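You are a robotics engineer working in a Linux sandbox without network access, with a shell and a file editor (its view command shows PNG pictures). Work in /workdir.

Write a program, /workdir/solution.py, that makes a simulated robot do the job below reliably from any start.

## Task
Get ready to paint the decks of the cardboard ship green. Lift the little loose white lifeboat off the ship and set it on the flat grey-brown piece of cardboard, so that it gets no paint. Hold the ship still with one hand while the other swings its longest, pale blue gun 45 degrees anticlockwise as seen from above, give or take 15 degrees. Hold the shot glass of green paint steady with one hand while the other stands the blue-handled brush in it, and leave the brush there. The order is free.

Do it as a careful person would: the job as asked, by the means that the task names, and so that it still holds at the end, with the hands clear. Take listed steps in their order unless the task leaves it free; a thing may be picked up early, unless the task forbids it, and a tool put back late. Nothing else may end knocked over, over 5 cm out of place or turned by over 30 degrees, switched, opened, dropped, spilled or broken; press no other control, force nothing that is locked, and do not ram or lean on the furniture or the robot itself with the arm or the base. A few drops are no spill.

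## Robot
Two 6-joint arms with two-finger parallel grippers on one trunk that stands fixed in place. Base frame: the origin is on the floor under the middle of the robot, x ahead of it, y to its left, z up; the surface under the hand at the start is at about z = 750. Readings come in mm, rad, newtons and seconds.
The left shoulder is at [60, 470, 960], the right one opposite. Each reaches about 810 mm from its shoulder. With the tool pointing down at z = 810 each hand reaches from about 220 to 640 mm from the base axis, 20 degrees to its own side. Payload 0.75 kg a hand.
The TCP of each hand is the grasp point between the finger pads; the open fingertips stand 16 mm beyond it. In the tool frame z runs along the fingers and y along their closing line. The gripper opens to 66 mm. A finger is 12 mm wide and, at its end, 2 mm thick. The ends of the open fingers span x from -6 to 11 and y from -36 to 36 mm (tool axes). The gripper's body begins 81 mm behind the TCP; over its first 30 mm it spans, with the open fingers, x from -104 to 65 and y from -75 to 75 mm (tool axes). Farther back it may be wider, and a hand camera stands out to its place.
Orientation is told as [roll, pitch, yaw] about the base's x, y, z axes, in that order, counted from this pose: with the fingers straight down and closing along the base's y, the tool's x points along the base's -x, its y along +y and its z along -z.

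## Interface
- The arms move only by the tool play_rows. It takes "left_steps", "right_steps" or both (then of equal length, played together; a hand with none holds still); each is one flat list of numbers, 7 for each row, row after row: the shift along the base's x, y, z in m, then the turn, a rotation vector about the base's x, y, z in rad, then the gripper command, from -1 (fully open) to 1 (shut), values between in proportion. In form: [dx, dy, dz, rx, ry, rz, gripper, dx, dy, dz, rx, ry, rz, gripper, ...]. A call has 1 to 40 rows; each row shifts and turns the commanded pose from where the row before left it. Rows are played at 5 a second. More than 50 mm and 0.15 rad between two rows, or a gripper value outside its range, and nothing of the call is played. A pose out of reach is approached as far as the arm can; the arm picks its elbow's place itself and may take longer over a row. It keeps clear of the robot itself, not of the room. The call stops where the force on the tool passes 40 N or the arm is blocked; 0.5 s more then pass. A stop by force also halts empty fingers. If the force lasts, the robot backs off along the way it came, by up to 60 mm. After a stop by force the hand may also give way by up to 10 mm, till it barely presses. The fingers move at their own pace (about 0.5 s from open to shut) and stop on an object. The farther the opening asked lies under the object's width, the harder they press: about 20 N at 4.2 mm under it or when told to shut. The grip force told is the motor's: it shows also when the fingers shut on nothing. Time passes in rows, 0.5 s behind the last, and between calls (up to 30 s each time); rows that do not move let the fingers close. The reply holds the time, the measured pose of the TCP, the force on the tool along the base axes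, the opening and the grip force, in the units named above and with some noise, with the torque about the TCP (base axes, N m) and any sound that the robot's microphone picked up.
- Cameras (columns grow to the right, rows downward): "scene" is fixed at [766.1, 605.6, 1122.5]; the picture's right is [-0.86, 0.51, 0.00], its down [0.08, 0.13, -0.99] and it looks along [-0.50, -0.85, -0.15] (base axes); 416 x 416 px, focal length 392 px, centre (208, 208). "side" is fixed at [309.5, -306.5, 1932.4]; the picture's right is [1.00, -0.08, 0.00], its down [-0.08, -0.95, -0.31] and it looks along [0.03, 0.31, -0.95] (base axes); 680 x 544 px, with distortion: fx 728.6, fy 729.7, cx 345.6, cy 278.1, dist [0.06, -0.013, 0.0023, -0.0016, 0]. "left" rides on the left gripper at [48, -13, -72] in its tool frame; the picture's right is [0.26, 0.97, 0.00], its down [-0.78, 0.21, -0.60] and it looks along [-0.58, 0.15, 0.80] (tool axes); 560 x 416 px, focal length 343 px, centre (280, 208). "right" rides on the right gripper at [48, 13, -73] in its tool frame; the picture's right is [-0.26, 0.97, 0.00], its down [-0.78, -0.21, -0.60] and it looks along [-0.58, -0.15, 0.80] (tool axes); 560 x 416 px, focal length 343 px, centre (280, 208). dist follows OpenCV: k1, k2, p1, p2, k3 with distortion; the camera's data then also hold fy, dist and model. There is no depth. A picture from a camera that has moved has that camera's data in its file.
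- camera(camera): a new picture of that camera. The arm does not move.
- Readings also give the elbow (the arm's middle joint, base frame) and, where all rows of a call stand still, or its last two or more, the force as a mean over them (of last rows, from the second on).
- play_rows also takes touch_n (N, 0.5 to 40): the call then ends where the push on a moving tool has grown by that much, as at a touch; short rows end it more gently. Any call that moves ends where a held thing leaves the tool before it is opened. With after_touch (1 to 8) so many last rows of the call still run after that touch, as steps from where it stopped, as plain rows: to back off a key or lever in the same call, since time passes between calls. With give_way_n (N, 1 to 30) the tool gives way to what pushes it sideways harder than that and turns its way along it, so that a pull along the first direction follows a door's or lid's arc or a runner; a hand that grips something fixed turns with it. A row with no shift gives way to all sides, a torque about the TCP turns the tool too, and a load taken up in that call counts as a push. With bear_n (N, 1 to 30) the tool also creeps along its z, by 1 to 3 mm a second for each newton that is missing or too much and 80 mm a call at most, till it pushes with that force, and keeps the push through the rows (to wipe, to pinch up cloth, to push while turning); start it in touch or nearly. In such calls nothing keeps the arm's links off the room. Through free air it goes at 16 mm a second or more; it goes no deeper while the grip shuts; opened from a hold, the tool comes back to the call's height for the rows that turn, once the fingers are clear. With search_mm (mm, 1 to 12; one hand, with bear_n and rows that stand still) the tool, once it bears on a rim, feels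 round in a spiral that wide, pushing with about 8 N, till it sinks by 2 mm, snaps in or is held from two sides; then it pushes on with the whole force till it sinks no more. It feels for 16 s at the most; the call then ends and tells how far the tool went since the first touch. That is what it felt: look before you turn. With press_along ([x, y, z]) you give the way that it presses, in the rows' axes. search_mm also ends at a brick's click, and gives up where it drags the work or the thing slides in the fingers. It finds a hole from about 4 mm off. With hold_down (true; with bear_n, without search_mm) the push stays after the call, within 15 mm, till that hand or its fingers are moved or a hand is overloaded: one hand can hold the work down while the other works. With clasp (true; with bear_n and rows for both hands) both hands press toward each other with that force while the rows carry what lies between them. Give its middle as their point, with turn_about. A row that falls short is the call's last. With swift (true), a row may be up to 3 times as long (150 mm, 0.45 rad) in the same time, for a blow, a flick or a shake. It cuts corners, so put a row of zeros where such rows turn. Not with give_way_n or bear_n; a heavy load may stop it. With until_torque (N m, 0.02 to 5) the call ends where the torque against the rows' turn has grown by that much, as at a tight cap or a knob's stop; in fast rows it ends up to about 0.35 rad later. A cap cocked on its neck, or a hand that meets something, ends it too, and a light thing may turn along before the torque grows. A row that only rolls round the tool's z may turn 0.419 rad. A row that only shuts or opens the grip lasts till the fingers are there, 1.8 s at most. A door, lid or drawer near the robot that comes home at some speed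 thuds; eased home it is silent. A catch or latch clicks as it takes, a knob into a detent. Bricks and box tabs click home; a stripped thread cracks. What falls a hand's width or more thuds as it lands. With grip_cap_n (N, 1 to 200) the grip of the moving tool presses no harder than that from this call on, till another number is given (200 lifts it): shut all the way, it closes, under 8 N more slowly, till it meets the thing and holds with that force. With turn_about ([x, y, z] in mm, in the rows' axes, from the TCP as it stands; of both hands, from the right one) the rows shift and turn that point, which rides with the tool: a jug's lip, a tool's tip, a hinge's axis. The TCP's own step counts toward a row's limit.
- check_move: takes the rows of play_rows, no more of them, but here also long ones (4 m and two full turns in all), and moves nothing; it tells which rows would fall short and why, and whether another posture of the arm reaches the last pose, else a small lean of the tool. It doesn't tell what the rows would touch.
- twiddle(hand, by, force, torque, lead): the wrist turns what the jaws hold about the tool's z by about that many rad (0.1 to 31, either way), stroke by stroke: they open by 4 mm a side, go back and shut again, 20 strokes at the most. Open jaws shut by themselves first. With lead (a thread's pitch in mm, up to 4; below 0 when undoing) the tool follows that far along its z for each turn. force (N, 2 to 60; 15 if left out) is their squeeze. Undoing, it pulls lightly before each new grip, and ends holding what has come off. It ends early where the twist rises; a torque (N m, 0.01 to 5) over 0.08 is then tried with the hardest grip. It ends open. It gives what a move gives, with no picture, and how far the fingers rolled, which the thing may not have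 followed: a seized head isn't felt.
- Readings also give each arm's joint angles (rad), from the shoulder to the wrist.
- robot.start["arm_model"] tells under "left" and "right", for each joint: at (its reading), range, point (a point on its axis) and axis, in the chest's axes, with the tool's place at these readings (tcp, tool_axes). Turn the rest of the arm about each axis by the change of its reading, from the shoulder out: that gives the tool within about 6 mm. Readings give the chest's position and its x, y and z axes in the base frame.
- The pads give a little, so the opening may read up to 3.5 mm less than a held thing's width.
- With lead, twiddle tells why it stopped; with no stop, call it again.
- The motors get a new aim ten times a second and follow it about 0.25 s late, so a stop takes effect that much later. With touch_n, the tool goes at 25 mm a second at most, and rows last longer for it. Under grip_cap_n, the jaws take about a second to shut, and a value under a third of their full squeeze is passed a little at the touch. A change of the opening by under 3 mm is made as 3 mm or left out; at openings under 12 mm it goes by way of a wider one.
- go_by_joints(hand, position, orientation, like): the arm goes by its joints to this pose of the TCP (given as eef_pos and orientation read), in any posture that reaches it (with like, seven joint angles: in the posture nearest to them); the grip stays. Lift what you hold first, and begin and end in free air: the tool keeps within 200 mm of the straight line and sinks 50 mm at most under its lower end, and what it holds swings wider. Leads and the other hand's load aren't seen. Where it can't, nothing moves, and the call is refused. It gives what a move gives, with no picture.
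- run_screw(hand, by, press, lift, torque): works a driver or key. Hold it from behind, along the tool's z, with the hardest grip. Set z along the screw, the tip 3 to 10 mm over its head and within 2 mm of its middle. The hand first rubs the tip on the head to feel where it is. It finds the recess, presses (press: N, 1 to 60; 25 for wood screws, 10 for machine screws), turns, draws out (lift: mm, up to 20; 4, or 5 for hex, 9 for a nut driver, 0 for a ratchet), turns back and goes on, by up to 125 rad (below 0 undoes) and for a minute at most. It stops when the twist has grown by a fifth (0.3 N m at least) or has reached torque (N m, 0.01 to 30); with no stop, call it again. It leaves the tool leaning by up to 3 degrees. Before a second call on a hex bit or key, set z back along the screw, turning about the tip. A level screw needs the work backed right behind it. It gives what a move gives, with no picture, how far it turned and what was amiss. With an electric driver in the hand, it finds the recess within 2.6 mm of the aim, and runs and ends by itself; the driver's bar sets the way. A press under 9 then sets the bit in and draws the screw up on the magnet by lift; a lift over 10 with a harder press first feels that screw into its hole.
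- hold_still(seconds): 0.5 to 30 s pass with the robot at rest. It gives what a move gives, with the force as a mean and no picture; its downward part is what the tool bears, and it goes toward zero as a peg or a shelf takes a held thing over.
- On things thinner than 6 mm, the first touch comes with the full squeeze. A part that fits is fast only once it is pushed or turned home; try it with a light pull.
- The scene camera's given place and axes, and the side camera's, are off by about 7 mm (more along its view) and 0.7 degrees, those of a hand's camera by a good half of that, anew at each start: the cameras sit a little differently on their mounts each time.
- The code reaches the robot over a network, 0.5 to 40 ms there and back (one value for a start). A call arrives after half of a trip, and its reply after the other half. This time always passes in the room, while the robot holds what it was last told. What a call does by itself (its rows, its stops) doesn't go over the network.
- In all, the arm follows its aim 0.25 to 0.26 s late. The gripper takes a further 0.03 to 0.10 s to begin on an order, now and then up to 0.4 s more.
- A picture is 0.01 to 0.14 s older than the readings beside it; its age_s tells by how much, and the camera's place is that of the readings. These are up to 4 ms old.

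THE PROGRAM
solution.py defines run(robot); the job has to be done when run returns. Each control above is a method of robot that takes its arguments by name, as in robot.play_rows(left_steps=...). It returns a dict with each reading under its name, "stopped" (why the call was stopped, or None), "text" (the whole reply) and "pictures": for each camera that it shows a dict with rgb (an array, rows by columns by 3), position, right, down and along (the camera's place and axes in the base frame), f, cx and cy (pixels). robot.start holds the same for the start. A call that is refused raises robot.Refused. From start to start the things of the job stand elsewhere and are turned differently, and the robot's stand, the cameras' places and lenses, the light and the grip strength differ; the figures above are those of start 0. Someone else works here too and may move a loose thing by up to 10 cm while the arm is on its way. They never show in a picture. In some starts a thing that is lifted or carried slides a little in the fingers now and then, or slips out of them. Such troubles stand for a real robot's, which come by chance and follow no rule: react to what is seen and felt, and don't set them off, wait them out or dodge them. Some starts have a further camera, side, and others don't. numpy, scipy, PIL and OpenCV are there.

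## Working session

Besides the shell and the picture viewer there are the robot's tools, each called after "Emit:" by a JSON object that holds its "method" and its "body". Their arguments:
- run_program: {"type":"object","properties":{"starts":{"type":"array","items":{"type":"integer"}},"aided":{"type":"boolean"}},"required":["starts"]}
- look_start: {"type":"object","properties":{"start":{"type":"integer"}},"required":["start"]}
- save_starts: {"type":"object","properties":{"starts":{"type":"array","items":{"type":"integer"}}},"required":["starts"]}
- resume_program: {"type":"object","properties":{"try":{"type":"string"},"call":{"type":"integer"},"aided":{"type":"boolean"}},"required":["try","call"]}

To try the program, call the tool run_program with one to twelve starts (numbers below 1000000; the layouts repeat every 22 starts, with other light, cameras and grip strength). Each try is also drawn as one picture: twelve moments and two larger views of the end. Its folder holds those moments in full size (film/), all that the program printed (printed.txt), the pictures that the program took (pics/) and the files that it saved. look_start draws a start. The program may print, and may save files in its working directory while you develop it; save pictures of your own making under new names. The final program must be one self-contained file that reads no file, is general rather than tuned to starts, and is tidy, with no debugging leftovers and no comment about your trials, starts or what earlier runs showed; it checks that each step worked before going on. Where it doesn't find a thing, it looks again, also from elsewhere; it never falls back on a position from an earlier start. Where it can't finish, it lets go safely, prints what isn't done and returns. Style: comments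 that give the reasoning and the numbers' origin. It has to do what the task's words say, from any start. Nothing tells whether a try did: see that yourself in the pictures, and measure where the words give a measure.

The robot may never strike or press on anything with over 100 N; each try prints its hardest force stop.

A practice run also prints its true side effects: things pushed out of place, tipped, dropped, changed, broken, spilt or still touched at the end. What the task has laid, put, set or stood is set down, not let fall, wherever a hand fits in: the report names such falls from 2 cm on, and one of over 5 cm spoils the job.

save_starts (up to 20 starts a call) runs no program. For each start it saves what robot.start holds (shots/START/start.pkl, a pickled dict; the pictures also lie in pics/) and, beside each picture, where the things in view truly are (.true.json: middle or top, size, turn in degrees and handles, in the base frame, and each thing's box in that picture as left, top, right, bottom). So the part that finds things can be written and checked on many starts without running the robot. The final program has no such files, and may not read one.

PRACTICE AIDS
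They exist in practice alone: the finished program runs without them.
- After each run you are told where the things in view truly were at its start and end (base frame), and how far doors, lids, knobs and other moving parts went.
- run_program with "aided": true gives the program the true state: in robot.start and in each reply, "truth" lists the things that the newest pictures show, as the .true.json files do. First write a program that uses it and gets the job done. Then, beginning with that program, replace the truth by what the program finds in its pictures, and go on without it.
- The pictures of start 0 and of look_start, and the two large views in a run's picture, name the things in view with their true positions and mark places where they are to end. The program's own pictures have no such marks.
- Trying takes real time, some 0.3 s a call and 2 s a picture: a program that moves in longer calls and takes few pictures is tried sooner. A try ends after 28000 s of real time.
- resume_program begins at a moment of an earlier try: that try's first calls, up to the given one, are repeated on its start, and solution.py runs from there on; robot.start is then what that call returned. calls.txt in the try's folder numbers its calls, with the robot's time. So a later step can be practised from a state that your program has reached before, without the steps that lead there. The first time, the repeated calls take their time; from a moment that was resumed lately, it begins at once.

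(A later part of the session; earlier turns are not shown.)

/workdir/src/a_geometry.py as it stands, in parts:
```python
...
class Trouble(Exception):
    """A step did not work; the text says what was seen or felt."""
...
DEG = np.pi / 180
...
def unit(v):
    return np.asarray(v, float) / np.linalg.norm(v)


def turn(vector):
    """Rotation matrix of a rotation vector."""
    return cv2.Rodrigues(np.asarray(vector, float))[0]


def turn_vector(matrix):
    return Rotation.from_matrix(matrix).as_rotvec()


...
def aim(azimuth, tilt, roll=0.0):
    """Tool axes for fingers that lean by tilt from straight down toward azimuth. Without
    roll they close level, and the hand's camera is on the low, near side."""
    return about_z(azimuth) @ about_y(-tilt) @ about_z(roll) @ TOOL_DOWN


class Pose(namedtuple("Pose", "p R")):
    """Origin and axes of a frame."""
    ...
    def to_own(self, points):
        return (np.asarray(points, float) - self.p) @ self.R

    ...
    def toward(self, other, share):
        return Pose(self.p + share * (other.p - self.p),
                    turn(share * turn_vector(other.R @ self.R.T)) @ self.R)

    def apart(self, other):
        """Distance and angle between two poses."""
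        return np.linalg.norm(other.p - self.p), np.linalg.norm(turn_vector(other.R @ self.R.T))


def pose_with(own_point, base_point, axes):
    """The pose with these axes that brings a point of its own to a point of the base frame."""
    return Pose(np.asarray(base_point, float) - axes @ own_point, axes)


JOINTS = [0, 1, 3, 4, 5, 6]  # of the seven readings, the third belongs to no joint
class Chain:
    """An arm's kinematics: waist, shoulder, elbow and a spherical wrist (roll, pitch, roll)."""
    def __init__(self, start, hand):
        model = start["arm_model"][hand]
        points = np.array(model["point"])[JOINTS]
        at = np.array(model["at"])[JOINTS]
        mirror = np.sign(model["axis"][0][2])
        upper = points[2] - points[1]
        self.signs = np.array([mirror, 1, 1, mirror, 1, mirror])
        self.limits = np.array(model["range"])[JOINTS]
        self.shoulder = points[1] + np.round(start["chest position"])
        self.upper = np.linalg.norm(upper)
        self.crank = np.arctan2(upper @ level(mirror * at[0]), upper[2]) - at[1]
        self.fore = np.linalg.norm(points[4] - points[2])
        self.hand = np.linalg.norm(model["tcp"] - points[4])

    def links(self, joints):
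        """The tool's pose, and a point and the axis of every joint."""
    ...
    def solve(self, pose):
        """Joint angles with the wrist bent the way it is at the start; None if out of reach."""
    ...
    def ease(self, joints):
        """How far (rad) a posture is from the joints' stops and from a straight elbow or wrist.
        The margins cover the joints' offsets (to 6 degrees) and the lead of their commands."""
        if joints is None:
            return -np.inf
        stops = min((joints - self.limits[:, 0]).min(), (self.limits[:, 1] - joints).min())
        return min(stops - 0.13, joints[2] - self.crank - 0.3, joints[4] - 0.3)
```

```bash
cd /workdir; cat > src/b_views.py <<'E'


# --------------------------------------------------------------------------------------
# Pictures of the hand cameras, and self-calibration.
#
# The fingertips and cameras lie degrees away from where the motors say, far too much for a
# boat 10 mm high. Nearly all of it is a constant offset of each joint and of each camera on
# its mount. The fingers in the picture give the mount. The table's grain and scratches give
# the joints' offsets: a spot must lie at the same place from whichever posture it is seen.
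# --------------------------------------------------------------------------------------

TABLE = 750.0  # told height of the table; the calibration refines it
FULL_GAP = 66.0
TIP = np.array([3.8, 0.0, 16.0])  # middle of the fingers' ends, tool frame
# A finger's outline as its camera sees it (tool frame, y counted from the inner face): the
# edge on the far side, the end, the ridge on the near side. Measured in calibrated pictures.
FINGER_OUTLINE = np.array([[-11.3, 2.5, -14], [-1.4, 0, 16], [9.0, 0, 16], [15.1, 13.2, -14]])


def finger_outlines(gap):
    return [(FINGER_OUTLINE + [0, gap / 2, 0]) * [1, side, 1] for side in (-1, 1)]


def blur(image, sigma):
    return cv2.GaussianBlur(image, (0, 0), sigma)


def sample(image, pixels):
    """The image, interpolated at an array of (column, row) pairs."""
    if image.ndim == 3:
        return np.stack([sample(image[..., k], pixels) for k in range(image.shape[2])], -1)
    return map_coordinates(image, [pixels[..., 1], pixels[..., 0]], order=1, mode="nearest")


class Patch:
    """A level grid of square cells; columns run along x and rows along y."""

    def __init__(self, low, high, cell=1.0):
        self.low, self.cell = np.array(low[:2], float), cell
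        self.size = tuple(int(n) for n in np.ceil((np.array(high[:2]) - self.low) / cell))

    def places(self, cells, z):
        cells = np.asarray(cells, float)
        return np.concatenate([self.low + cells * self.cell, np.full(cells.shape[:-1] + (1,), z)], -1)


class View:
    """A picture of a hand's camera with the joint readings that go with it."""

    def __init__(self, hand, picture, joints, gap):
        self.hand, self.joints, self.gap = hand, joints, gap
        self.rgb = picture["rgb"]
        # Pixel centres have whole numbers here, hence the half pixel.
        self.focal, self.centre = picture["f"], np.array([picture["cx"], picture["cy"]]) - 0.5
        self.told = Pose(np.array(picture["position"]), Rotation.from_matrix(
            np.c_[picture["right"], picture["down"], picture["along"]]).as_matrix())
        self.slack = np.zeros(6)  # what the arm's model leaves unexplained: a shift and a turn
        self.camera = self.told
        self.free = np.ones(self.rgb.shape[:2], np.uint8)  # 0 where the fingers hide the room
        # In logarithms, light and shade only add the same to all three colours, and a
        # camera's colour cast only adds a constant to each.
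        self.log = np.log(self.rgb.astype(np.float32) + 6)

    def pixels(self, points, camera=None):
        own = (camera or self.camera).to_own(points)
        return own[..., :2] / np.maximum(own[..., 2:], 1e-3) * self.focal + self.centre

    def sees(self, points):
        """Which points lie in the picture and are not behind a finger."""
        u = np.round(self.pixels(points))
        inside = ((u >= 2) & (u < np.array(self.free.shape[::-1]) - 2)).all(-1)
        u = np.where(inside[..., None], u, 0).astype(int)
        return inside & (self.free[u[..., 1], u[..., 0]] > 0)

    def mask_fingers(self, mount):
        for outline in finger_outlines(self.gap):
            u = self.pixels(outline, mount)
            corners = [u[1] + 900 * unit(u[0] - u[1]), u[1], u[2], u[2] + 900 * unit(u[3] - u[2])]
            cv2.fillPoly(self.free, [np.round(corners).astype(np.int32)], 0)
        self.free = cv2.erode(self.free, np.ones((9, 9), np.uint8))

    def from_above(self, image, patch, z):
        """The image redrawn on a patch at height z; 0 where the picture does not reach."""
        to_base = np.array([[patch.cell, 0, patch.low[0]], [0, patch.cell, patch.low[1]], [0, 0, z]])
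        to_base[:, 2] -= self.camera.p
        lens = np.array([[self.focal, 0, self.centre[0]], [0, self.focal, self.centre[1]], [0, 0, 1]])
        to_pixels = lens @ self.camera.R.T @ to_base
        redrawn = cv2.warpPerspective(image, to_pixels, patch.size,
                                      flags=cv2.INTER_LINEAR | cv2.WARP_INVERSE_MAP)
        rows, columns = np.ogrid[:patch.size[1], :patch.size[0]]
        redrawn[to_pixels[2, 0] * columns + to_pixels[2, 1] * rows + to_pixels[2, 2] <= 0] = 0
        return redrawn

    def seen_from_above(self, patch, z, coarsest=2.6):
        """The patch's cells that the picture shows with pixels of at most that many mm."""
        rows, columns = np.ogrid[:patch.size[1], :patch.size[0]]
        x, y = patch.low[0] + columns * patch.cell, patch.low[1] + rows * patch.cell
        eye = self.camera.p
        far2 = (x - eye[0]) ** 2 + (y - eye[1]) ** 2 + (z - eye[2]) ** 2
        sharp = far2 < coarsest * self.focal * (eye[2] - z)
        return (self.from_above(self.free.astype(np.float32), patch, z) > 0.99) & sharp

    def tints(self, sigma):
        """Two pictures that do not depend on the light's strength: log red/green, green/blue."""
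        smooth = blur(self.log, sigma)
        return np.dstack([smooth[..., 0] - smooth[..., 1], smooth[..., 1] - smooth[..., 2]])


WORK_AREA = Patch((160, -520), (800, 330))


class Grain:
    """The table's fine texture in one view, seen from above and evened out in contrast."""
    HALF = 20  # half the side of a matched square: it holds a few scratches or specks

    def __init__(self, view, z):
        self.view, self.z, self.camera = view, z, view.camera
        tints = view.tints(2)
        # The table is the one big yellow thing; its own tint in this view sets the rest apart.
        yellow = (tints[..., 1] > 0.2) & (tints[..., 0] > -0.1) & (view.free > 0)
        wood = np.median(tints[yellow], 0) if yellow.any() else np.zeros(2)
        bare = yellow & (np.abs(tints - wood) < [0.15, 0.25]).all(-1) & (view.rgb[..., 1] > 25)
        bare = cv2.erode(cv2.morphologyEx(bare.astype(np.uint8), cv2.MORPH_CLOSE, np.ones((7, 7))),
                         np.ones((7, 7)))
        mask = view.seen_from_above(WORK_AREA, z)
        mask = (mask & (view.from_above(bare.astype(np.float32), WORK_AREA, z) > 0.99)).astype(np.float32)
        grey = view.from_above(blur(view.log.mean(2), 0.5), WORK_AREA, z)

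        def mean(image, sigma):
            return blur(image * mask, sigma) / (blur(mask, sigma) + 1e-4)

        fine = (mean(grey, 0.9) - mean(grey, 3.5)) * mask
        fine -= 0.8 * cv2.blur(fine, (1, 31)) * mask  # long streaks of grain match anywhere along y
        self.image = np.clip(fine / (np.sqrt(mean(fine ** 2, 12)) + 1e-3), -4, 4)
        self.cover = cv2.blur(mask, (2 * self.HALF, 2 * self.HALF))

    def overlap(self, other):
        return np.count_nonzero((self.cover[::10, ::10] > 0.8) & (other.cover[::10, ::10] > 0.8))

    def rays(self, cells):
        return self.camera.to_own(WORK_AREA.places(cells, self.z))

    def match(self, other, reach):
        """Rays of both cameras to the same spots, sought within reach; None if too few agree."""
        h, edge, pairs = self.HALF, self.HALF + reach, []
        for y in range(edge, self.image.shape[0] - edge, 22):
            for x in range(edge, self.image.shape[1] - edge, 22):
                if self.cover[y, x] < 0.8 or other.cover[y, x] < 0.6:
                    continue
                fit = cv2.matchTemplate(other.image[y - edge:y + edge + 1, x - edge:x + edge + 1] + 1e-3,
                                        self.image[y - h:y + h + 1, x - h:x + h + 1], cv2.TM_CCORR_NORMED)
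                _, best, _, (i, j) = cv2.minMaxLoc(fit)
                if 0.25 < best < 1 and 0 < i < 2 * reach and 0 < j < 2 * reach:
                    pairs.append([x, y, x + i - reach + peak_shift(fit[j, i - 1:i + 2]),
                                  y + j - reach + peak_shift(fit[j - 1:j + 2, i])])
        if len(pairs) < 9:
            return None
        pairs = np.array(pairs)
        _, agree = cv2.findHomography(pairs[:, :2], pairs[:, 2:], cv2.RANSAC, 0.5 + reach / 30)
        if agree is None or agree.sum() < max(9, 0.25 * len(pairs)):
            return None
        pairs = pairs[agree.ravel() > 0]
        return self.rays(pairs[:, :2]), other.rays(pairs[:, 2:])


def peak_shift(three):
    """Where the parabola through three values peaks, counted from the middle one."""
    return (three[0] - three[2]) / (2 * (three[0] + three[2] - 2 * three[1]) - 1e-9)


def nudged(pose, twist, about=None):
    """The pose shifted by twist[:3] and turned by twist[3:] about a point (its origin if none)."""
    about = pose.p if about is None else about
    spin = turn(twist[3:])
    return Pose(about + spin @ (pose.p - about) + twist[:3], spin @ pose.R)


def mount_from_fingers(views, chain):
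    """The camera's pose in the tool frame, from the open fingers' outline against the table."""
    view = views[0]
    tool = chain.pose(view.joints)
    told = Pose(tool.to_own(view.told.p), tool.R.T @ view.told.R)
    # The fingers stay put while the room moves behind them, so they alone stay dark.
    red = blur(np.percentile([v.log[..., 0] for v in views], 75, axis=0).astype(np.float32), 0.6)
    red = np.exp(red)
    edges = [(outline[k], outline[k + 1], outline.mean(0))
             for outline in finger_outlines(FULL_GAP) for k in range(3)]
    spread = np.array([5.0] * 3 + [0.4 * DEG] * 3)  # as told for the hand cameras
    twist = np.zeros(6)
    for reach in (45, 25, 10, 4):
        mount, found = nudged(told, twist), []
        steps = np.arange(-reach, reach + 0.1, 0.25)
        for a, b, middle in edges:
            u = view.pixels(np.linspace(a, b, 14)[2:-2], mount)
            normal = unit(u[-1] - u[0])[::-1] * [-1, 1]
            normal *= np.sign(normal @ (u[0] - view.pixels(middle, mount)))
            profile = sample(red, u[:, None] + steps[:, None] * normal)
            rise = profile[:, 6:] - profile[:, :-6]
            found.append(u + steps[3:-3][rise.argmax(1)][:, None] * normal)

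        def misfit(x):
            gaps = []
            for (a, b, _), points in zip(edges, found):
                u = view.pixels([a, b], nudged(told, x))
                gaps.append((points - u[0]) @ (unit(u[1] - u[0])[::-1] * [-1, 1]))
            return np.r_[np.concatenate(gaps) / (reach / 4), x / spread]

        fit = least_squares(misfit, twist, loss="cauchy", x_scale=spread)
        twist = fit.x
    if np.median(np.abs(fit.fun[:-6])) > 1:
        raise Trouble(f"the {view.hand} camera does not show its fingers clearly")
    return nudged(told, twist)


class Calibration:
    """Joint offsets, camera mounts and the table's height, fitted to all views so far."""
    # Expected sizes: the joints' offsets (mostly in the wrist), then a shift of the mount and
    # its turn about the fingertips (the fingers have fixed all but that turn).
    ARM_SPREAD = np.r_[np.array([1.5, 1, 1, 4, 3, 3]) * DEG, [0.3] * 3, [0.3 * DEG] * 3]
    # The joints are read to 0.001 rad, which leaves each view this much play of its own.
    VIEW_SPREAD = np.r_[[0.4] * 3, [0.06 * DEG] * 3]
    TABLE_SPREAD = 2.0
    MATCH_SPREAD = 0.4

    def __init__(self, chains):
        self.chains = chains
        self.errors = {hand: np.zeros(12) for hand in chains}
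        self.mounts = {}
        self.table = TABLE
        self.views, self.grains, self.links = [], {}, {}

    def offsets(self, hand):
        return self.errors[hand][:6]

    def mount(self, hand):
        return nudged(self.mounts[hand], self.errors[hand][6:], TIP)

    def place(self, view):
        """Sets the view's camera; returns how it moves (shift, turn) with the arm's 12 errors."""
        tool, points, axes = self.chains[view.hand].links(view.joints + self.offsets(view.hand))
        mount = self.mount(view.hand)
        view.camera = nudged(Pose(tool.to_base(mount.p), tool.R @ mount.R), view.slack)
        pivots = np.r_[points, [tool.to_base(TIP)] * 3]
        axes = np.r_[axes, tool.R.T]
        turns = np.c_[np.cross(axes, view.camera.p - pivots), axes]
        return np.r_[turns[:6], np.c_[tool.R.T, np.zeros((3, 3))], turns[6:]].T

    def tool_in(self, view):
        """Where the tool truly was when the view was taken."""
        mount = self.mount(view.hand)
        axes = view.camera.R @ mount.R.T
        return pose_with(mount.p, view.camera.p, axes)

    def start(self, views):
        """Calibrates from scratch; the search narrows as the offsets become known."""
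        self.views = list(views)
        for hand, chain in self.chains.items():
            self.mounts[hand] = mount_from_fingers([v for v in views if v.hand == hand], chain)
        for view in views:
            view.mask_fingers(self.mount(view.hand))
            self.place(view)
        for reach in (45, 25, 8, 3):
            self.grains = {view: Grain(view, self.table) for view in views}
            self.links = {}
            for a, b in itertools.combinations(views, 2):
                self.link(a, b, reach)
            self.adjust(reach / 8)

    def add(self, view):
        """Places a later view by the arm's model and refines both by the table in it."""
        view.mask_fingers(self.mount(view.hand))
        self.place(view)
        grain = Grain(view, self.table)
        best = sorted(self.grains, key=lambda other: -grain.overlap(self.grains[other]))[:6]
        self.grains[view] = grain
        if sum(self.link(view, other, 7) for other in best):
            self.views.append(view)
            self.adjust(self.MATCH_SPREAD)
        else:
            del self.grains[view]

    def link(self, a, b, reach):
        rays = self.grains[a].match(self.grains[b], reach)
        if rays is not None:
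            self.links[a, b] = rays
        return rays is not None

    def landing(self, view, rays):
        """Where rays meet the table, and how that moves with the camera and the table's height."""
        arms = rays @ view.camera.R.T
        arms *= (self.table - view.camera.p[2]) / arms[:, 2:]
        slope = arms[:, :2] / arms[:, 2:]
        by_shift = np.concatenate([np.tile(np.eye(2), (len(rays), 1, 1)), -slope[..., None]], 2)
        by_turn = np.cross(arms[:, None], by_shift)
        return view.camera.p[:2] + arms[:, :2], np.concatenate([by_shift, by_turn], 2), slope

    def adjust(self, tolerance):
        """Gauss-Newton on all links; matches that miss by more than the tolerance count less."""
        hands, count = list(self.chains), len(self.views)
        first = {view: 6 * k for k, view in enumerate(self.views)}
        spread = np.r_[np.tile(self.VIEW_SPREAD, count), self.TABLE_SPREAD,
                       np.tile(self.ARM_SPREAD, len(hands))]
        size = 6 * count + 1
        for round_ in range(8 if tolerance > self.MATCH_SPREAD else 3):
            chain_rule = np.eye(size, len(spread))
            for view, k in first.items():
                column = size + 12 * hands.index(view.hand)
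                chain_rule[k:k + 6, column:column + 12] = self.place(view)
            normal, gradient = np.zeros((size, size)), np.zeros(size)
            soft = max(self.MATCH_SPREAD, tolerance * 4 * 0.5 ** round_)
            for (a, b), (rays_a, rays_b) in self.links.items():
                spot_a, move_a, slope_a = self.landing(a, rays_a)
                spot_b, move_b, slope_b = self.landing(b, rays_b)
                miss = spot_a - spot_b
                weight = (soft ** 2 + (miss ** 2).sum(1))[:, None] ** -0.5
                move = np.concatenate([move_a, -move_b, (slope_a - slope_b)[..., None]], 2)
                move = (move * weight[..., None]).reshape(-1, 13)
                index = np.r_[first[a]:first[a] + 6, first[b]:first[b] + 6, size - 1]
                normal[np.ix_(index, index)] += move.T @ move
                gradient[index] += move.T @ (miss * weight).ravel()
            x = np.concatenate([v.slack for v in self.views] + [[self.table - TABLE]]
                               + [self.errors[hand] for hand in hands])
            normal = chain_rule.T @ normal @ chain_rule + np.diag(spread ** -2)
            x -= np.linalg.solve(normal, chain_rule.T @ gradient + x / spread ** 2)
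            self.table = TABLE + x[size - 1]
            for k, hand in enumerate(hands):
                self.errors[hand] = x[size + 12 * k:size + 12 * k + 12]
            for view, k in first.items():
                view.slack = x[k:k + 6]
        for view in self.views:
            self.place(view)
        self.doubt = np.linalg.inv(normal)[size:, size:]

    def uncertainty(self, hand, joints):
        """Standard deviation (mm) of the fingertips' place in that posture."""
        tool, points, axes = self.chains[hand].links(joints)
        move = np.cross(axes, tool.to_base(TIP) - points).T
        k = 12 * list(self.chains).index(hand)
        return np.sqrt(np.trace(move @ self.doubt[k:k + 6, k:k + 6] @ move.T))
E
cat > src/c_arm.py <<'E'


# --------------------------------------------------------------------------------------
# Moving an arm.
# --------------------------------------------------------------------------------------

class Arm:
    """One arm, moved in true (calibrated) coordinates.

    A joint only follows once its command leads by enough to beat the friction, and sags
    besides. So each command is the wanted angle, plus the lead in the way that the joint is
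    going, plus a sag that is learnt from where the joint came to rest before.
    """
    # Half of each joint's dead band, from slow moves there and back; taken a little low, as
    # too much lead makes a joint hunt.
    LEAD = np.array([0.10, 1.0, 0.58, 0.2, 0.33, 0.03]) * DEG

    def __init__(self, robot, hand, calibration):
        self.robot, self.hand, self.calibration = robot, hand, calibration
        self.chain = calibration.chains[hand]
        self.grip = -1.0
        self.read(robot.start)
        self.rebase()

    def read(self, reply):
        self.reading = np.array(reply[self.hand + "_joint angles"])[JOINTS]
        self.gap = reply[self.hand + "_finger_gap"]
        self.squeeze = reply[self.hand + "_grasp_force"]

    def rebase(self):
        """At the start and after a stop, the command stands where the arm is."""
        self.command = self.chain.pose(self.reading)
        self.going, self.sag = np.zeros(6), np.zeros(6)

    @property
    def joints(self):
        return self.reading + self.calibration.offsets(self.hand)

    @property
    def pose(self):
        return self.chain.pose(self.joints)

    def play(self, commands, **options):
        """Plays commanded poses; returns why the arm did not get through them, or None."""
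        rows = []
        for command in commands:
            distance, angle = self.command.apart(command)
            parts = int(max(distance / 45, angle / 0.14)) + 1  # a row may be 50 mm and 0.15 rad
            rows += parts * [[*(command.p - self.command.p) / 1000 / parts,
                              *turn_vector(command.R @ self.command.R.T) / parts, self.grip]]
            self.command = command
        for k in range(0, len(rows), 40):
            steps = np.ravel(rows[k:k + 40]).tolist()
            reply = self.robot.play_rows(**{self.hand + "_steps": steps}, **options)
            self.read(reply)
            short = [f"{key}: {reply[key]}" for key in reply if "as far as the arm can" in key]
            if reply["stopped"] or short:
                self.rebase()
                return reply["stopped"] or short[0]
        return None

    def follow(self, postures, rest=2, learn=True):
        """Goes through true joint angles, one row each; returns what play returns."""
        offsets, before, commands = self.calibration.offsets(self.hand), self.joints, []
        for joints in postures:
            # Changes under the readings' noise (0.05 degrees) don't count as a change of way.
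            moving = np.abs(joints - before) > 0.07 * DEG
            self.going = np.where(moving, np.sign(joints - before), self.going)
            before = np.where(moving, joints, before)
            commands.append(self.chain.pose(joints - offsets + self.sag + self.going * self.LEAD))
        stop = self.play(commands + commands[-1:] * rest)
        if learn and not stop:
            self.sag = np.clip(self.sag + postures[-1] - self.joints, -5 * DEG, 5 * DEG)
        return stop

    def posture(self, pose):
        joints = self.chain.solve(pose)
        if self.chain.ease(joints) < -0.1:
            raise Trouble(f"the {self.hand} hand can't reach {np.round(pose.p)}")
        return joints

    def line_postures(self, start, end, step):
        distance, angle = start.apart(end)
        count = int(max(distance, 250 * angle) / step) + 1
        return [self.posture(start.toward(end, (k + 1) / count)) for k in range(count)]

    def swing_postures(self, start, end, step=28):
        """A move in which all joints turn evenly; it can't pass through a straight wrist."""
        distance, _ = self.chain.pose(start).apart(self.chain.pose(end))
        count = int(max(distance, 250 * np.abs(end - start).max()) / step) + 1
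        return list(np.linspace(start, end, count + 1)[1:])

    def go(self, postures, **options):
        stop = self.follow(postures, **options)
        if stop:
            raise Trouble(f"the {self.hand} arm was stopped ({stop})")

    def line(self, pose, step=15, **options):
        """Straight to a pose, at step mm a row."""
        self.go(self.line_postures(self.pose, pose, step), **options)

    def settle(self, pose, within=0.8, tries=6):
        """Corrects what friction has left; returns how far the fingertips are still off."""
        for _ in range(tries + 1):
            miss = np.linalg.norm(self.pose.to_base(TIP) - pose.to_base(TIP))
            if _ == tries or (miss < within and self.pose.apart(pose)[1] < 1 * DEG):
                return miss
            self.go([self.posture(pose)])

    def set_gap(self, gap, **options):
        """Moves the fingers and waits for them: they take 0.5 s and start up to 0.5 s late."""
        self.grip = float(np.clip(1 - 2 * gap / FULL_GAP, -1, 1))
        stop = self.play([self.command] * (8 if options else 4), **options)
        if stop:
            raise Trouble(f"the {self.hand} fingers were stopped ({stop})")

    def picture(self):
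        """A view from where the arm has come to rest."""
        self.read(self.robot.hold_still(seconds=0.5))
        picture = self.robot.camera(camera=self.hand)["pictures"][self.hand]
        return View(self.hand, picture, self.reading, self.gap)
E
cat > dev/e4.py <<'E'
import pickle,time
def run(robot):
    np.set_printoptions(precision=2,suppress=True,linewidth=200)
    cal=Calibration({h:Chain(robot.start,h) for h in ('right','left')})
    A={h:Arm(robot,h,cal) for h in cal.chains}
    T={t['name']:t for t in robot.start['truth']}
    views=[];log=[]
    def look(a,tag):
        v=a.picture(); log.append(dict(tag=tag,hand=v.hand,pic=dict(rgb=v.rgb,f=v.focal,cx=280.,cy=208.,position=v.told.p,right=v.told.R[:,0],down=v.told.R[:,1],along=v.told.R[:,2]),joints=v.joints,gap=v.gap)); return v
    def swing(a,pose): a.go(a.swing_postures(a.joints,a.posture(pose)))
    def park(a): swing(a,Pose(np.array([300,-480*a.chain.signs[0],1090.]),aim(0,0)))
    SURVEY=[((290,-230,1030),70,-12,0),((330,-190,1010),50,5,-40),((400,-260,1020),100,12,10),((330,-50,1015),5,10,20),((260,-90,1040),60,-15,50),((350,-340,1050),20,-8,-20)]
    try:
        park(A['left'])
        for h,a in A.items():
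            s=a.chain.signs[0]
            for (x,y,z),az,ti,ro in SURVEY:
                swing(a,Pose(np.array([x,y*s+(0 if s>0 else -20),z*1.]),aim(s*az*DEG,ti*DEG,s*ro*DEG))); views.append(look(a,'s'))
            park(a)
        t=time.process_time();cal.start(views);print('cal',time.process_time()-t,len(cal.links),cal.table)
        def rep():
            for h in A: print(h,cal.errors[h][:6]/DEG,cal.errors[h][6:9],cal.errors[h][9:]/DEG,cal.uncertainty(h,A[h].joints).round(2))
        rep()
        boat=np.array(T['lifeboat']['centre']);piv=boat+[22,224,36]
        def view(a,target,az,tilt,roll,d,tag):
            R=aim(az*DEG,tilt*DEG,roll*DEG); P=pose_with(np.array([-0.25*d,0,d]),np.array(target,float),R)
            if a.chain.ease(a.chain.solve(P))<0: print('no ik',tag); return
            swing(a,P); m0=a.pose.p-P.p; n0=robot.hold_still(seconds=.5)['time'];m=a.settle(P); v=look(a,tag); mount=cal.mount(a.hand); tool=a.pose; pred=tool.to_base(mount.p); cal.add(v)
            print(tag,'first miss',m0,'then',a.pose.p-P.p,round(m,2),round(robot.hold_still(seconds=.5)['time']-n0,1),'pred err',v.camera.p-pred,'slack',v.slack[:3],v in cal.views)
        Rr,L=A['right'],A['left']
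        view(Rr,boat,45,10,0,200,'a')
        view(Rr,boat,70,25,0,140,'b')
        view(Rr,boat,90,30,0,100,'c')
        view(Rr,boat,90,30,0,55,'d')
        view(Rr,boat+[5,90,40],75,42,0,150,'e')
        view(Rr,boat+[5,60,10],0,30,0,150,'f')
        view(Rr,boat+[5,120,60],10,30,0,190,'g')
        park(Rr)
        view(L,piv,-45,20,0,220,'j')
        view(L,piv,-45,35,0,150,'k')
        view(L,piv+[0,-50,0],0,30,0,170,'l')
        view(L,piv+[0,30,0],-80,35,0,130,'o')
        park(L)
        rep()
    finally:
        st={k:v for k,v in robot.start.items() if k!='pictures'}
        pickle.dump(dict(log=log,start=st),open('log.pkl','wb'))
E
cat src/a_geometry.py src/b_views.py src/c_arm.py dev/e4.py > solution.py
```

```text
(no output)
```

Emit:
{"method": "run_program", "body": {"starts": [4,3], "aided": true}}

```text
start 4: the program ran to its end; ended at 210 s after 148 calls; force stops 0; side effects: none; picture: runs/007_start4/film.png
truly, at the start (base frame, mm): lifeboat middle [520.0, -118.0, 806.0], turned -90.0 degrees; cardboard test panel middle [243.0, 2.0, 751.0], turned -168.0 degrees; cardboard ship middle [535.0, 34.0, 843.0], turned -96.0 degrees; gun turret middle [543.0, 121.0, 849.0], turned to 0.0 degrees (shut 0.0, open 70.0); shot glass of paint middle [383.0, 68.0, 775.0], turned -61.0 degrees; flat paint brush middle [387.0, -131.0, 754.0], turned -81.0 degrees; red flag middle [534.0, 12.0, 938.0], turned -96.0 degrees; sponge middle [455.0, -325.0, 766.0]
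truly, at the end (base frame, mm): lifeboat middle [520.0, -118.0, 806.0], turned -90.0 degrees; cardboard test panel middle [243.0, 2.0, 751.0], turned -168.0 degrees; cardboard ship middle [535.0, 34.0, 843.0], turned -96.0 degrees; gun turret middle [543.0, 121.0, 849.0], turned to 0.0 degrees (shut 0.0, open 70.0); shot glass of paint middle [383.0, 68.0, 775.0], turned -61.0 degrees; flat paint brush middle [387.0, -131.0, 754.0], turned -81.0 degrees; round paint brush middle [415.0, -496.0, 753.0], turned 88.0 degrees; red paint pot cap middle [510.0, -515.0, 798.0], turned -90.0 degrees; empty shot glass middle [490.0, -425.0, 775.0], turned -90.0 degrees; red paint pot middle [510.0, -515.0, 775.0], turned -90.0 degrees; sponge middle [455.0, -325.0, 766.0]; lamp arm middle [634.0, 418.0, 1353.0], turned to 0.0 degrees (shut 0.0, open 35.0); grey paint pot cap middle [620.0, -500.0, 798.0], turned -90.0 degrees; rinse jar middle [590.0, -360.0, 792.0], turned -90.0 degrees
truly, parts that move: gun turret turns from 0 (shut) to 70 (open) degrees: 0 at the start, 0 to 0 on the way, 0 at the end; lamp arm turns from 0 (shut) to 35 (open) degrees: 0 at the start, 0 to 0 on the way, 0 at the end
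cal 5.300448928 46 751.0373778734881
right [ 0.4  -0.33  0.25 -0.14  0.5   1.03] [-0.17 -0.    0.01] [ 0.06 -0.06  0.01] 1.05
left [-0.7  -0.14 -0.07  1.13  2.57 -1.39] [-0.24 -0.1   0.03] [0.08 0.13 0.02] 1.04
a first miss [-5.17  4.68 -7.45] then [-1.94 -2.04 -2.73] 4.84 9.0 pred err [ 0.27  0.13 -0.6 ] slack [ 0.03  0.01 -0.45] True
b first miss [ 0.28 -1.69  0.66] then [-0.39 -0.68  0.27] 0.65 3.4 pred err [-0.85 -0.12 -1.1 ] slack [-0.47  0.05 -0.54] True
c first miss [-0.99  1.63  0.59] then [-1.74  0.48 -6.59] 6.2 8.9 pred err [ 0.04 -0.35 -0.74] slack [ 0.18 -0.23 -0.26] True
d first miss [ 2.41 -0.77  3.15] then [2.28 1.76 4.09] 5.92 8.9 pred err [ 0.32 -0.09  0.63] slack [ 0.26 -0.01  0.37] True
e first miss [-1.07 -2.7  -3.35] then [-2.49 -1.61 -2.77] 4.49 9.0 pred err [-0.04  0.5  -0.24] slack [ 0.02  0.47 -0.11] True
f first miss [-2.71  5.29  4.83] then [ 0.2  -0.22  0.15] 0.61 4.4 pred err [-0.09  0.12  0.34] slack [0.08 0.14 0.31] True
g first miss [ 0.5   0.61 -4.26] then [-0.12  0.41  2.25] 0.59 8.9 pred err [ 0.25 -0.43 -0.4 ] slack [ 0.13 -0.37 -0.41] True
j first miss [-1.58 -4.04 -5.51] then [-0.08 -0.21 -2.4 ] 1.83 8.9 pred err [-0.25  0.2  -0.2 ] slack [-0.19  0.21 -0.18] True
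k first miss [-1.73 -2.36  0.91] then [-0.66  0.03 -0.13] 0.16 3.3 pred err [-0.6  -0.38 -0.13] slack [-0.21 -0.2  -0.23] True
l first miss [ 2.99 -2.83  4.55] then [-0.16  0.73 -2.18] 2.52 8.9 pred err [ 0.09  0.01 -0.15] slack [ 0.02  0.04 -0.13] True
o first miss [2.81 0.32 4.65] then [-2.02  0.1  -2.91] 3.51 8.9 pred err [-0.29  0.   -0.55] slack [-0.33 -0.06 -0.42] True
right [ 0.41 -0.31  0.42 -0.15  0.32  1.03] [-0.03  0.15 -0.01] [ 0.08 -0.04  0.  ] 0.51
left [-0.64 -0.12  0.04  1.14  2.47 -1.31] [-0.19 -0.16  0.04] [0.08 0.13 0.02] 0.59

start 3: the program ran to its end; ended at 208 s after 145 calls; force stops 0; side effects: none; picture: runs/007_start3/film.png
truly, at the start (base frame, mm): lifeboat middle [570.0, -218.0, 806.0], turned -90.0 degrees; cardboard test panel middle [239.0, -58.0, 751.0], turned -139.0 degrees; cardboard ship middle [585.0, -66.0, 843.0], turned -96.0 degrees; gun turret middle [593.0, 21.0, 849.0], turned to 0.0 degrees (shut 0.0, open 70.0); shot glass of paint middle [425.0, 103.0, 775.0], turned 3.0 degrees; flat paint brush middle [408.0, -245.0, 754.0], turned 73.0 degrees; red flag middle [584.0, -88.0, 938.0], turned -96.0 degrees
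truly, at the end (base frame, mm): lifeboat middle [570.0, -218.0, 806.0], turned -90.0 degrees; cardboard test panel middle [239.0, -58.0, 751.0], turned -139.0 degrees; cardboard ship middle [585.0, -66.0, 843.0], turned -96.0 degrees; gun turret middle [593.0, 21.0, 849.0], turned to 0.0 degrees (shut 0.0, open 70.0); shot glass of paint middle [425.0, 103.0, 775.0], turned 3.0 degrees; flat paint brush middle [408.0, -245.0, 754.0], turned 73.0 degrees; sponge middle [505.0, -425.0, 766.0]; round paint brush middle [465.0, -596.0, 753.0], turned 88.0 degrees; empty shot glass middle [540.0, -525.0, 775.0], turned -90.0 degrees; red paint pot cap middle [560.0, -615.0, 798.0], turned -90.0 degrees
truly, parts that move: gun turret turns from 0 (shut) to 70 (open) degrees: 0 at the start, 0 to 0 on the way, 0 at the end; lamp arm turns from 0 (shut) to 35 (open) degrees: 0 at the start, 0 to 0 on the way, 0 at the end
cal 6.671057923999999 54 747.5754047943856
right [ 1.36  0.78 -0.52 -1.25 -2.78 -0.56] [ 0.06  0.1  -0.1 ] [ 0.08  0.24 -0.01] 1.02
left [ 0.59  0.53 -0.13 -5.23  1.69 -1.87] [-0.02 -0.1   0.23] [-0.02  0.19  0.03] 1.02
a first miss [ -1.09   4.43 -11.5 ] then [-1.33 -0.06 -1.04] 1.76 9.1 pred err [-0.36  0.12  1.52] slack [0.28 0.03 1.23] True
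b first miss [-1.54 -0.15 -1.46] then [ 0.04  0.14 -0.38] 0.16 9.2 pred err [0.4  0.07 1.7 ] slack [ 0.58 -0.08  1.31] True
c first miss [ 1.82 -0.7   0.7 ] then [-3.4  -0.68 -2.84] 4.85 9.1 pred err [ 0.34 -0.33  1.04] slack [ 0.4  -0.31  0.68] True
d first miss [ 2.76 -0.62  3.43] then [-1.87 -0.9  -1.97] 2.47 9.1 pred err [ 0.66 -0.39  2.05] slack [ 0.72 -0.21  1.35] True
e first miss [-0.05 -0.41  1.61] then [0.57 0.16 0.73] 0.18 7.9 pred err [ 0.09 -0.08 -0.25] slack [ 0.11 -0.04 -0.16] True
f first miss [-1.72  4.92  2.22] then [ 0.93  1.23 -1.29] 2.01 9.1 pred err [ 0.08  0.05 -0.47] slack [-0.03  0.07 -0.46] True
g first miss [0.1  0.58 3.13] then [-0.25  0.01  0.41] 0.51 4.5 pred err [ 0.32 -0.02 -0.42] slack [ 0.27  0.12 -0.12] True
j first miss [ -3.48  -6.34 -10.35] then [-0.54 -0.34 -2.72] 2.72 9.1 pred err [-0.1  -0.83 -0.25] slack [ 0.29 -0.64 -0.15] True
k first miss [-4.3  -0.77 -1.9 ] then [-2.77  3.24 -7.32] 7.84 9.1 pred err [ 0.99 -0.49  0.08] slack [ 0.59 -0.27 -0.1 ] True
no ik l
o first miss [ 1.62  2.02 -0.69] then [-0.03 -0.01  0.59] 0.1 8.0 pred err [ 1.17 -0.88  0.81] slack [ 1.09 -0.71  0.38] True
right [ 1.38  0.45 -0.26 -1.09 -2.74 -0.54] [-0.35  0.1  -0.12] [ 0.18  0.23 -0.01] 0.49
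left [ 0.73  0.43 -0.2  -5.14  1.82 -1.8 ] [-0.21 -0.05  0.71] [-0.1   0.24  0.02] 0.63
```

```bash
cd /workdir && ls -la . src dev runs && cat src/a_geometry.py
```

```text
.:
total 72
drwxr-xr-x  9 agent agent  4096 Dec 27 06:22 .
drwxr-xr-x 22 root  root   4096 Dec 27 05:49 ..
drwxr-xr-x  2 agent agent  4096 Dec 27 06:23 dev
drwxr-xr-x  2 agent agent  4096 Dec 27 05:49 pics
drwxr-xr-x 10 agent agent  4096 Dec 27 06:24 runs
drwxr-xr-x 42 agent agent  4096 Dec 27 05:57 shots
-rw-r--r--  1 agent agent 31179 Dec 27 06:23 solution.py
drwxr-xr-x  2 agent agent  4096 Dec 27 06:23 src
drwxr-xr-x  3 agent agent  4096 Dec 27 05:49 start0
drwxr-xr-x  2 agent agent  4096 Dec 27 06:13 view

dev:
total 112
drwxr-xr-x 2 agent agent  4096 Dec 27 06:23 .
drwxr-xr-x 9 agent agent  4096 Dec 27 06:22 ..
-rw-r--r-- 1 agent agent  5581 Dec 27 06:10 ba.py
-rw-r--r-- 1 agent agent 18588 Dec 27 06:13 ba_005_start2.pkl
-rw-r--r-- 1 agent agent 18588 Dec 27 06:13 ba_005_start3.pkl
-rw-r--r-- 1 agent agent  4137 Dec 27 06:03 base0.py
-rw-r--r-- 1 agent agent  1385 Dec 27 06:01 e1.py
-rw-r--r-- 1 agent agent  1146 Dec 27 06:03 e2.py
-rw-r--r-- 1 agent agent  1210 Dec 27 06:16 e3.py
-rw-r--r-- 1 agent agent  2778 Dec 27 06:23 e4.py
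-rw-r--r-- 1 agent agent  1453 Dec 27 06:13 err.py
-rw-r--r-- 1 agent agent  2627 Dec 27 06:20 fing.py
-rw-r--r-- 1 agent agent  2449 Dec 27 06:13 fit.py
-rw-r--r-- 1 agent agent   571 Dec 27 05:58 mont.py
-rw-r--r-- 1 agent agent   863 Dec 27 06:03 ov.py
-rw-r--r-- 1 agent agent  1146 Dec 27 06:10 rect.py
-rw-r--r-- 1 agent agent   774 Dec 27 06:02 show.py
-rw-r--r-- 1 agent agent  1100 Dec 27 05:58 tab.py

runs:
total 40
drwxr-xr-x 10 agent agent 4096 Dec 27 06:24 .
drwxr-xr-x  9 agent agent 4096 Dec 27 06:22 ..
drwxr-xr-x  4 agent agent 4096 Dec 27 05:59 003_start4
drwxr-xr-x  4 agent agent 4096 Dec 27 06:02 004_start4
drwxr-xr-x  4 agent agent 4096 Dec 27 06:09 005_start2
drwxr-xr-x  4 agent agent 4096 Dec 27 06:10 005_start3
drwxr-xr-x  4 agent agent 4096 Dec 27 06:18 006_start1
drwxr-xr-x  4 agent agent 4096 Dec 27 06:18 006_start3
drwxr-xr-x  4 agent agent 4096 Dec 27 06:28 007_start3
drwxr-xr-x  4 agent agent 4096 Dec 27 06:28 007_start4

src:
total 44
drwxr-xr-x 2 agent agent  4096 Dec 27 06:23 .
drwxr-xr-x 9 agent agent  4096 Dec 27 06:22 ..
-rw-r--r-- 1 agent agent  5575 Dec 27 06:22 a_geometry.py
-rw-r--r-- 1 agent agent 17180 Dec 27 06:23 b_views.py
-rw-r--r-- 1 agent agent  5646 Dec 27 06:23 c_arm.py
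import itertools
from collections import namedtuple

import cv2
import numpy as np
from scipy.ndimage import map_coordinates
from scipy.optimize import least_squares
from scipy.spatial.transform import Rotation


class Trouble(Exception):
    """A step did not work; the text says what was seen or felt."""


# --------------------------------------------------------------------------------------
# Geometry. Lengths are in mm and angles in rad, in the base frame unless said otherwise.
# --------------------------------------------------------------------------------------

DEG = np.pi / 180
UP = np.array([0.0, 0.0, 1.0])
TOOL_DOWN = np.diag([-1.0, 1.0, -1.0])  # the tool's axes at orientation [0, 0, 0]


def unit(v):
    return np.asarray(v, float) / np.linalg.norm(v)


def turn(vector):
    """Rotation matrix of a rotation vector."""
    return cv2.Rodrigues(np.asarray(vector, float))[0]


def turn_vector(matrix):
    return Rotation.from_matrix(matrix).as_rotvec()


def about_y(angle):
    c, s = np.cos(angle), np.sin(angle)
    return np.array([[c, 0, s], [0, 1, 0], [-s, 0, c]])


def about_z(angle):
    c, s = np.cos(angle), np.sin(angle)
    return np.array([[c, -s, 0], [s, c, 0], [0, 0, 1]])


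def level(azimuth):
    """Horizontal unit vector."""
    return np.array([np.cos(azimuth), np.sin(azimuth), 0.0])


def azimuth_of(v):
    return np.arctan2(v[1], v[0])


def wrap(angle):
    return (angle + np.pi) % (2 * np.pi) - np.pi


def aim(azimuth, tilt, roll=0.0):
    """Tool axes for fingers that lean by tilt from straight down toward azimuth. Without
    roll they close level, and the hand's camera is on the low, near side."""
    return about_z(azimuth) @ about_y(-tilt) @ about_z(roll) @ TOOL_DOWN


class Pose(namedtuple("Pose", "p R")):
    """Origin and axes of a frame."""

    def to_base(self, points):
        return np.asarray(points, float) @ self.R.T + self.p

    def to_own(self, points):
        return (np.asarray(points, float) - self.p) @ self.R

    def shifted(self, by):
        return Pose(self.p + by, self.R)

    def toward(self, other, share):
        return Pose(self.p + share * (other.p - self.p),
                    turn(share * turn_vector(other.R @ self.R.T)) @ self.R)

    def apart(self, other):
        """Distance and angle between two poses."""
        return np.linalg.norm(other.p - self.p), np.linalg.norm(turn_vector(other.R @ self.R.T))


def pose_with(own_point, base_point, axes):
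    """The pose with these axes that brings a point of its own to a point of the base frame."""
    return Pose(np.asarray(base_point, float) - axes @ own_point, axes)


JOINTS = [0, 1, 3, 4, 5, 6]  # of the seven readings, the third belongs to no joint


class Chain:
    """An arm's kinematics: waist, shoulder, elbow and a spherical wrist (roll, pitch, roll)."""

    def __init__(self, start, hand):
        model = start["arm_model"][hand]
        points = np.array(model["point"])[JOINTS]
        at = np.array(model["at"])[JOINTS]
        mirror = np.sign(model["axis"][0][2])
        upper = points[2] - points[1]
        self.signs = np.array([mirror, 1, 1, mirror, 1, mirror])
        self.limits = np.array(model["range"])[JOINTS]
        self.shoulder = points[1] + np.round(start["chest position"])
        self.upper = np.linalg.norm(upper)
        self.crank = np.arctan2(upper @ level(mirror * at[0]), upper[2]) - at[1]
        self.fore = np.linalg.norm(points[4] - points[2])
        self.hand = np.linalg.norm(model["tcp"] - points[4])

    def links(self, joints):
        """The tool's pose, and a point and the axis of every joint."""
        q = joints * self.signs
        waist = about_z(q[0])
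        elbow = self.shoulder + self.upper * (waist @ about_y(q[1] + self.crank))[:, 2]
        fore = waist @ about_y(q[1] + q[2]) @ about_z(q[3])
        wrist = elbow + self.fore * fore[:, 2]
        tool = fore @ about_y(q[4]) @ about_z(q[5])
        points = np.array([self.shoulder, self.shoulder, elbow, wrist, wrist, wrist])
        axes = np.array([UP, waist[:, 1], waist[:, 1], fore[:, 2], fore[:, 1], tool[:, 2]])
        return Pose(wrist + self.hand * tool[:, 2], tool), points, axes * self.signs[:, None]

    def pose(self, joints):
        return self.links(joints)[0]

    def solve(self, pose):
        """Joint angles with the wrist bent the way it is at the start; None if out of reach."""
        reach = pose.p - self.hand * pose.R[:, 2] - self.shoulder
        cosine = (reach @ reach - self.upper ** 2 - self.fore ** 2) / (2 * self.upper * self.fore)
        if abs(cosine) >= 1:
            return None
        bend, waist = np.arccos(cosine), azimuth_of(reach)
        upper = (np.arctan2(np.hypot(*reach[:2]), reach[2])
                 - np.arctan2(self.fore * np.sin(bend), self.upper + self.fore * cosine))
        rest = (about_z(waist) @ about_y(upper + bend)).T @ pose.R
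        return self.signs * [waist, upper - self.crank, bend + self.crank,
                             np.arctan2(rest[1, 2], rest[0, 2]), np.arccos(np.clip(rest[2, 2], -1, 1)),
                             np.arctan2(rest[2, 1], -rest[2, 0])]

    def ease(self, joints):
        """How far (rad) a posture is from the joints' stops and from a straight elbow or wrist.
        The margins cover the joints' offsets (to 6 degrees) and the lead of their commands."""
        if joints is None:
            return -np.inf
        stops = min((joints - self.limits[:, 0]).min(), (self.limits[:, 1] - joints).min())
        return min(stops - 0.13, joints[2] - self.crank - 0.3, joints[4] - 0.3)
```

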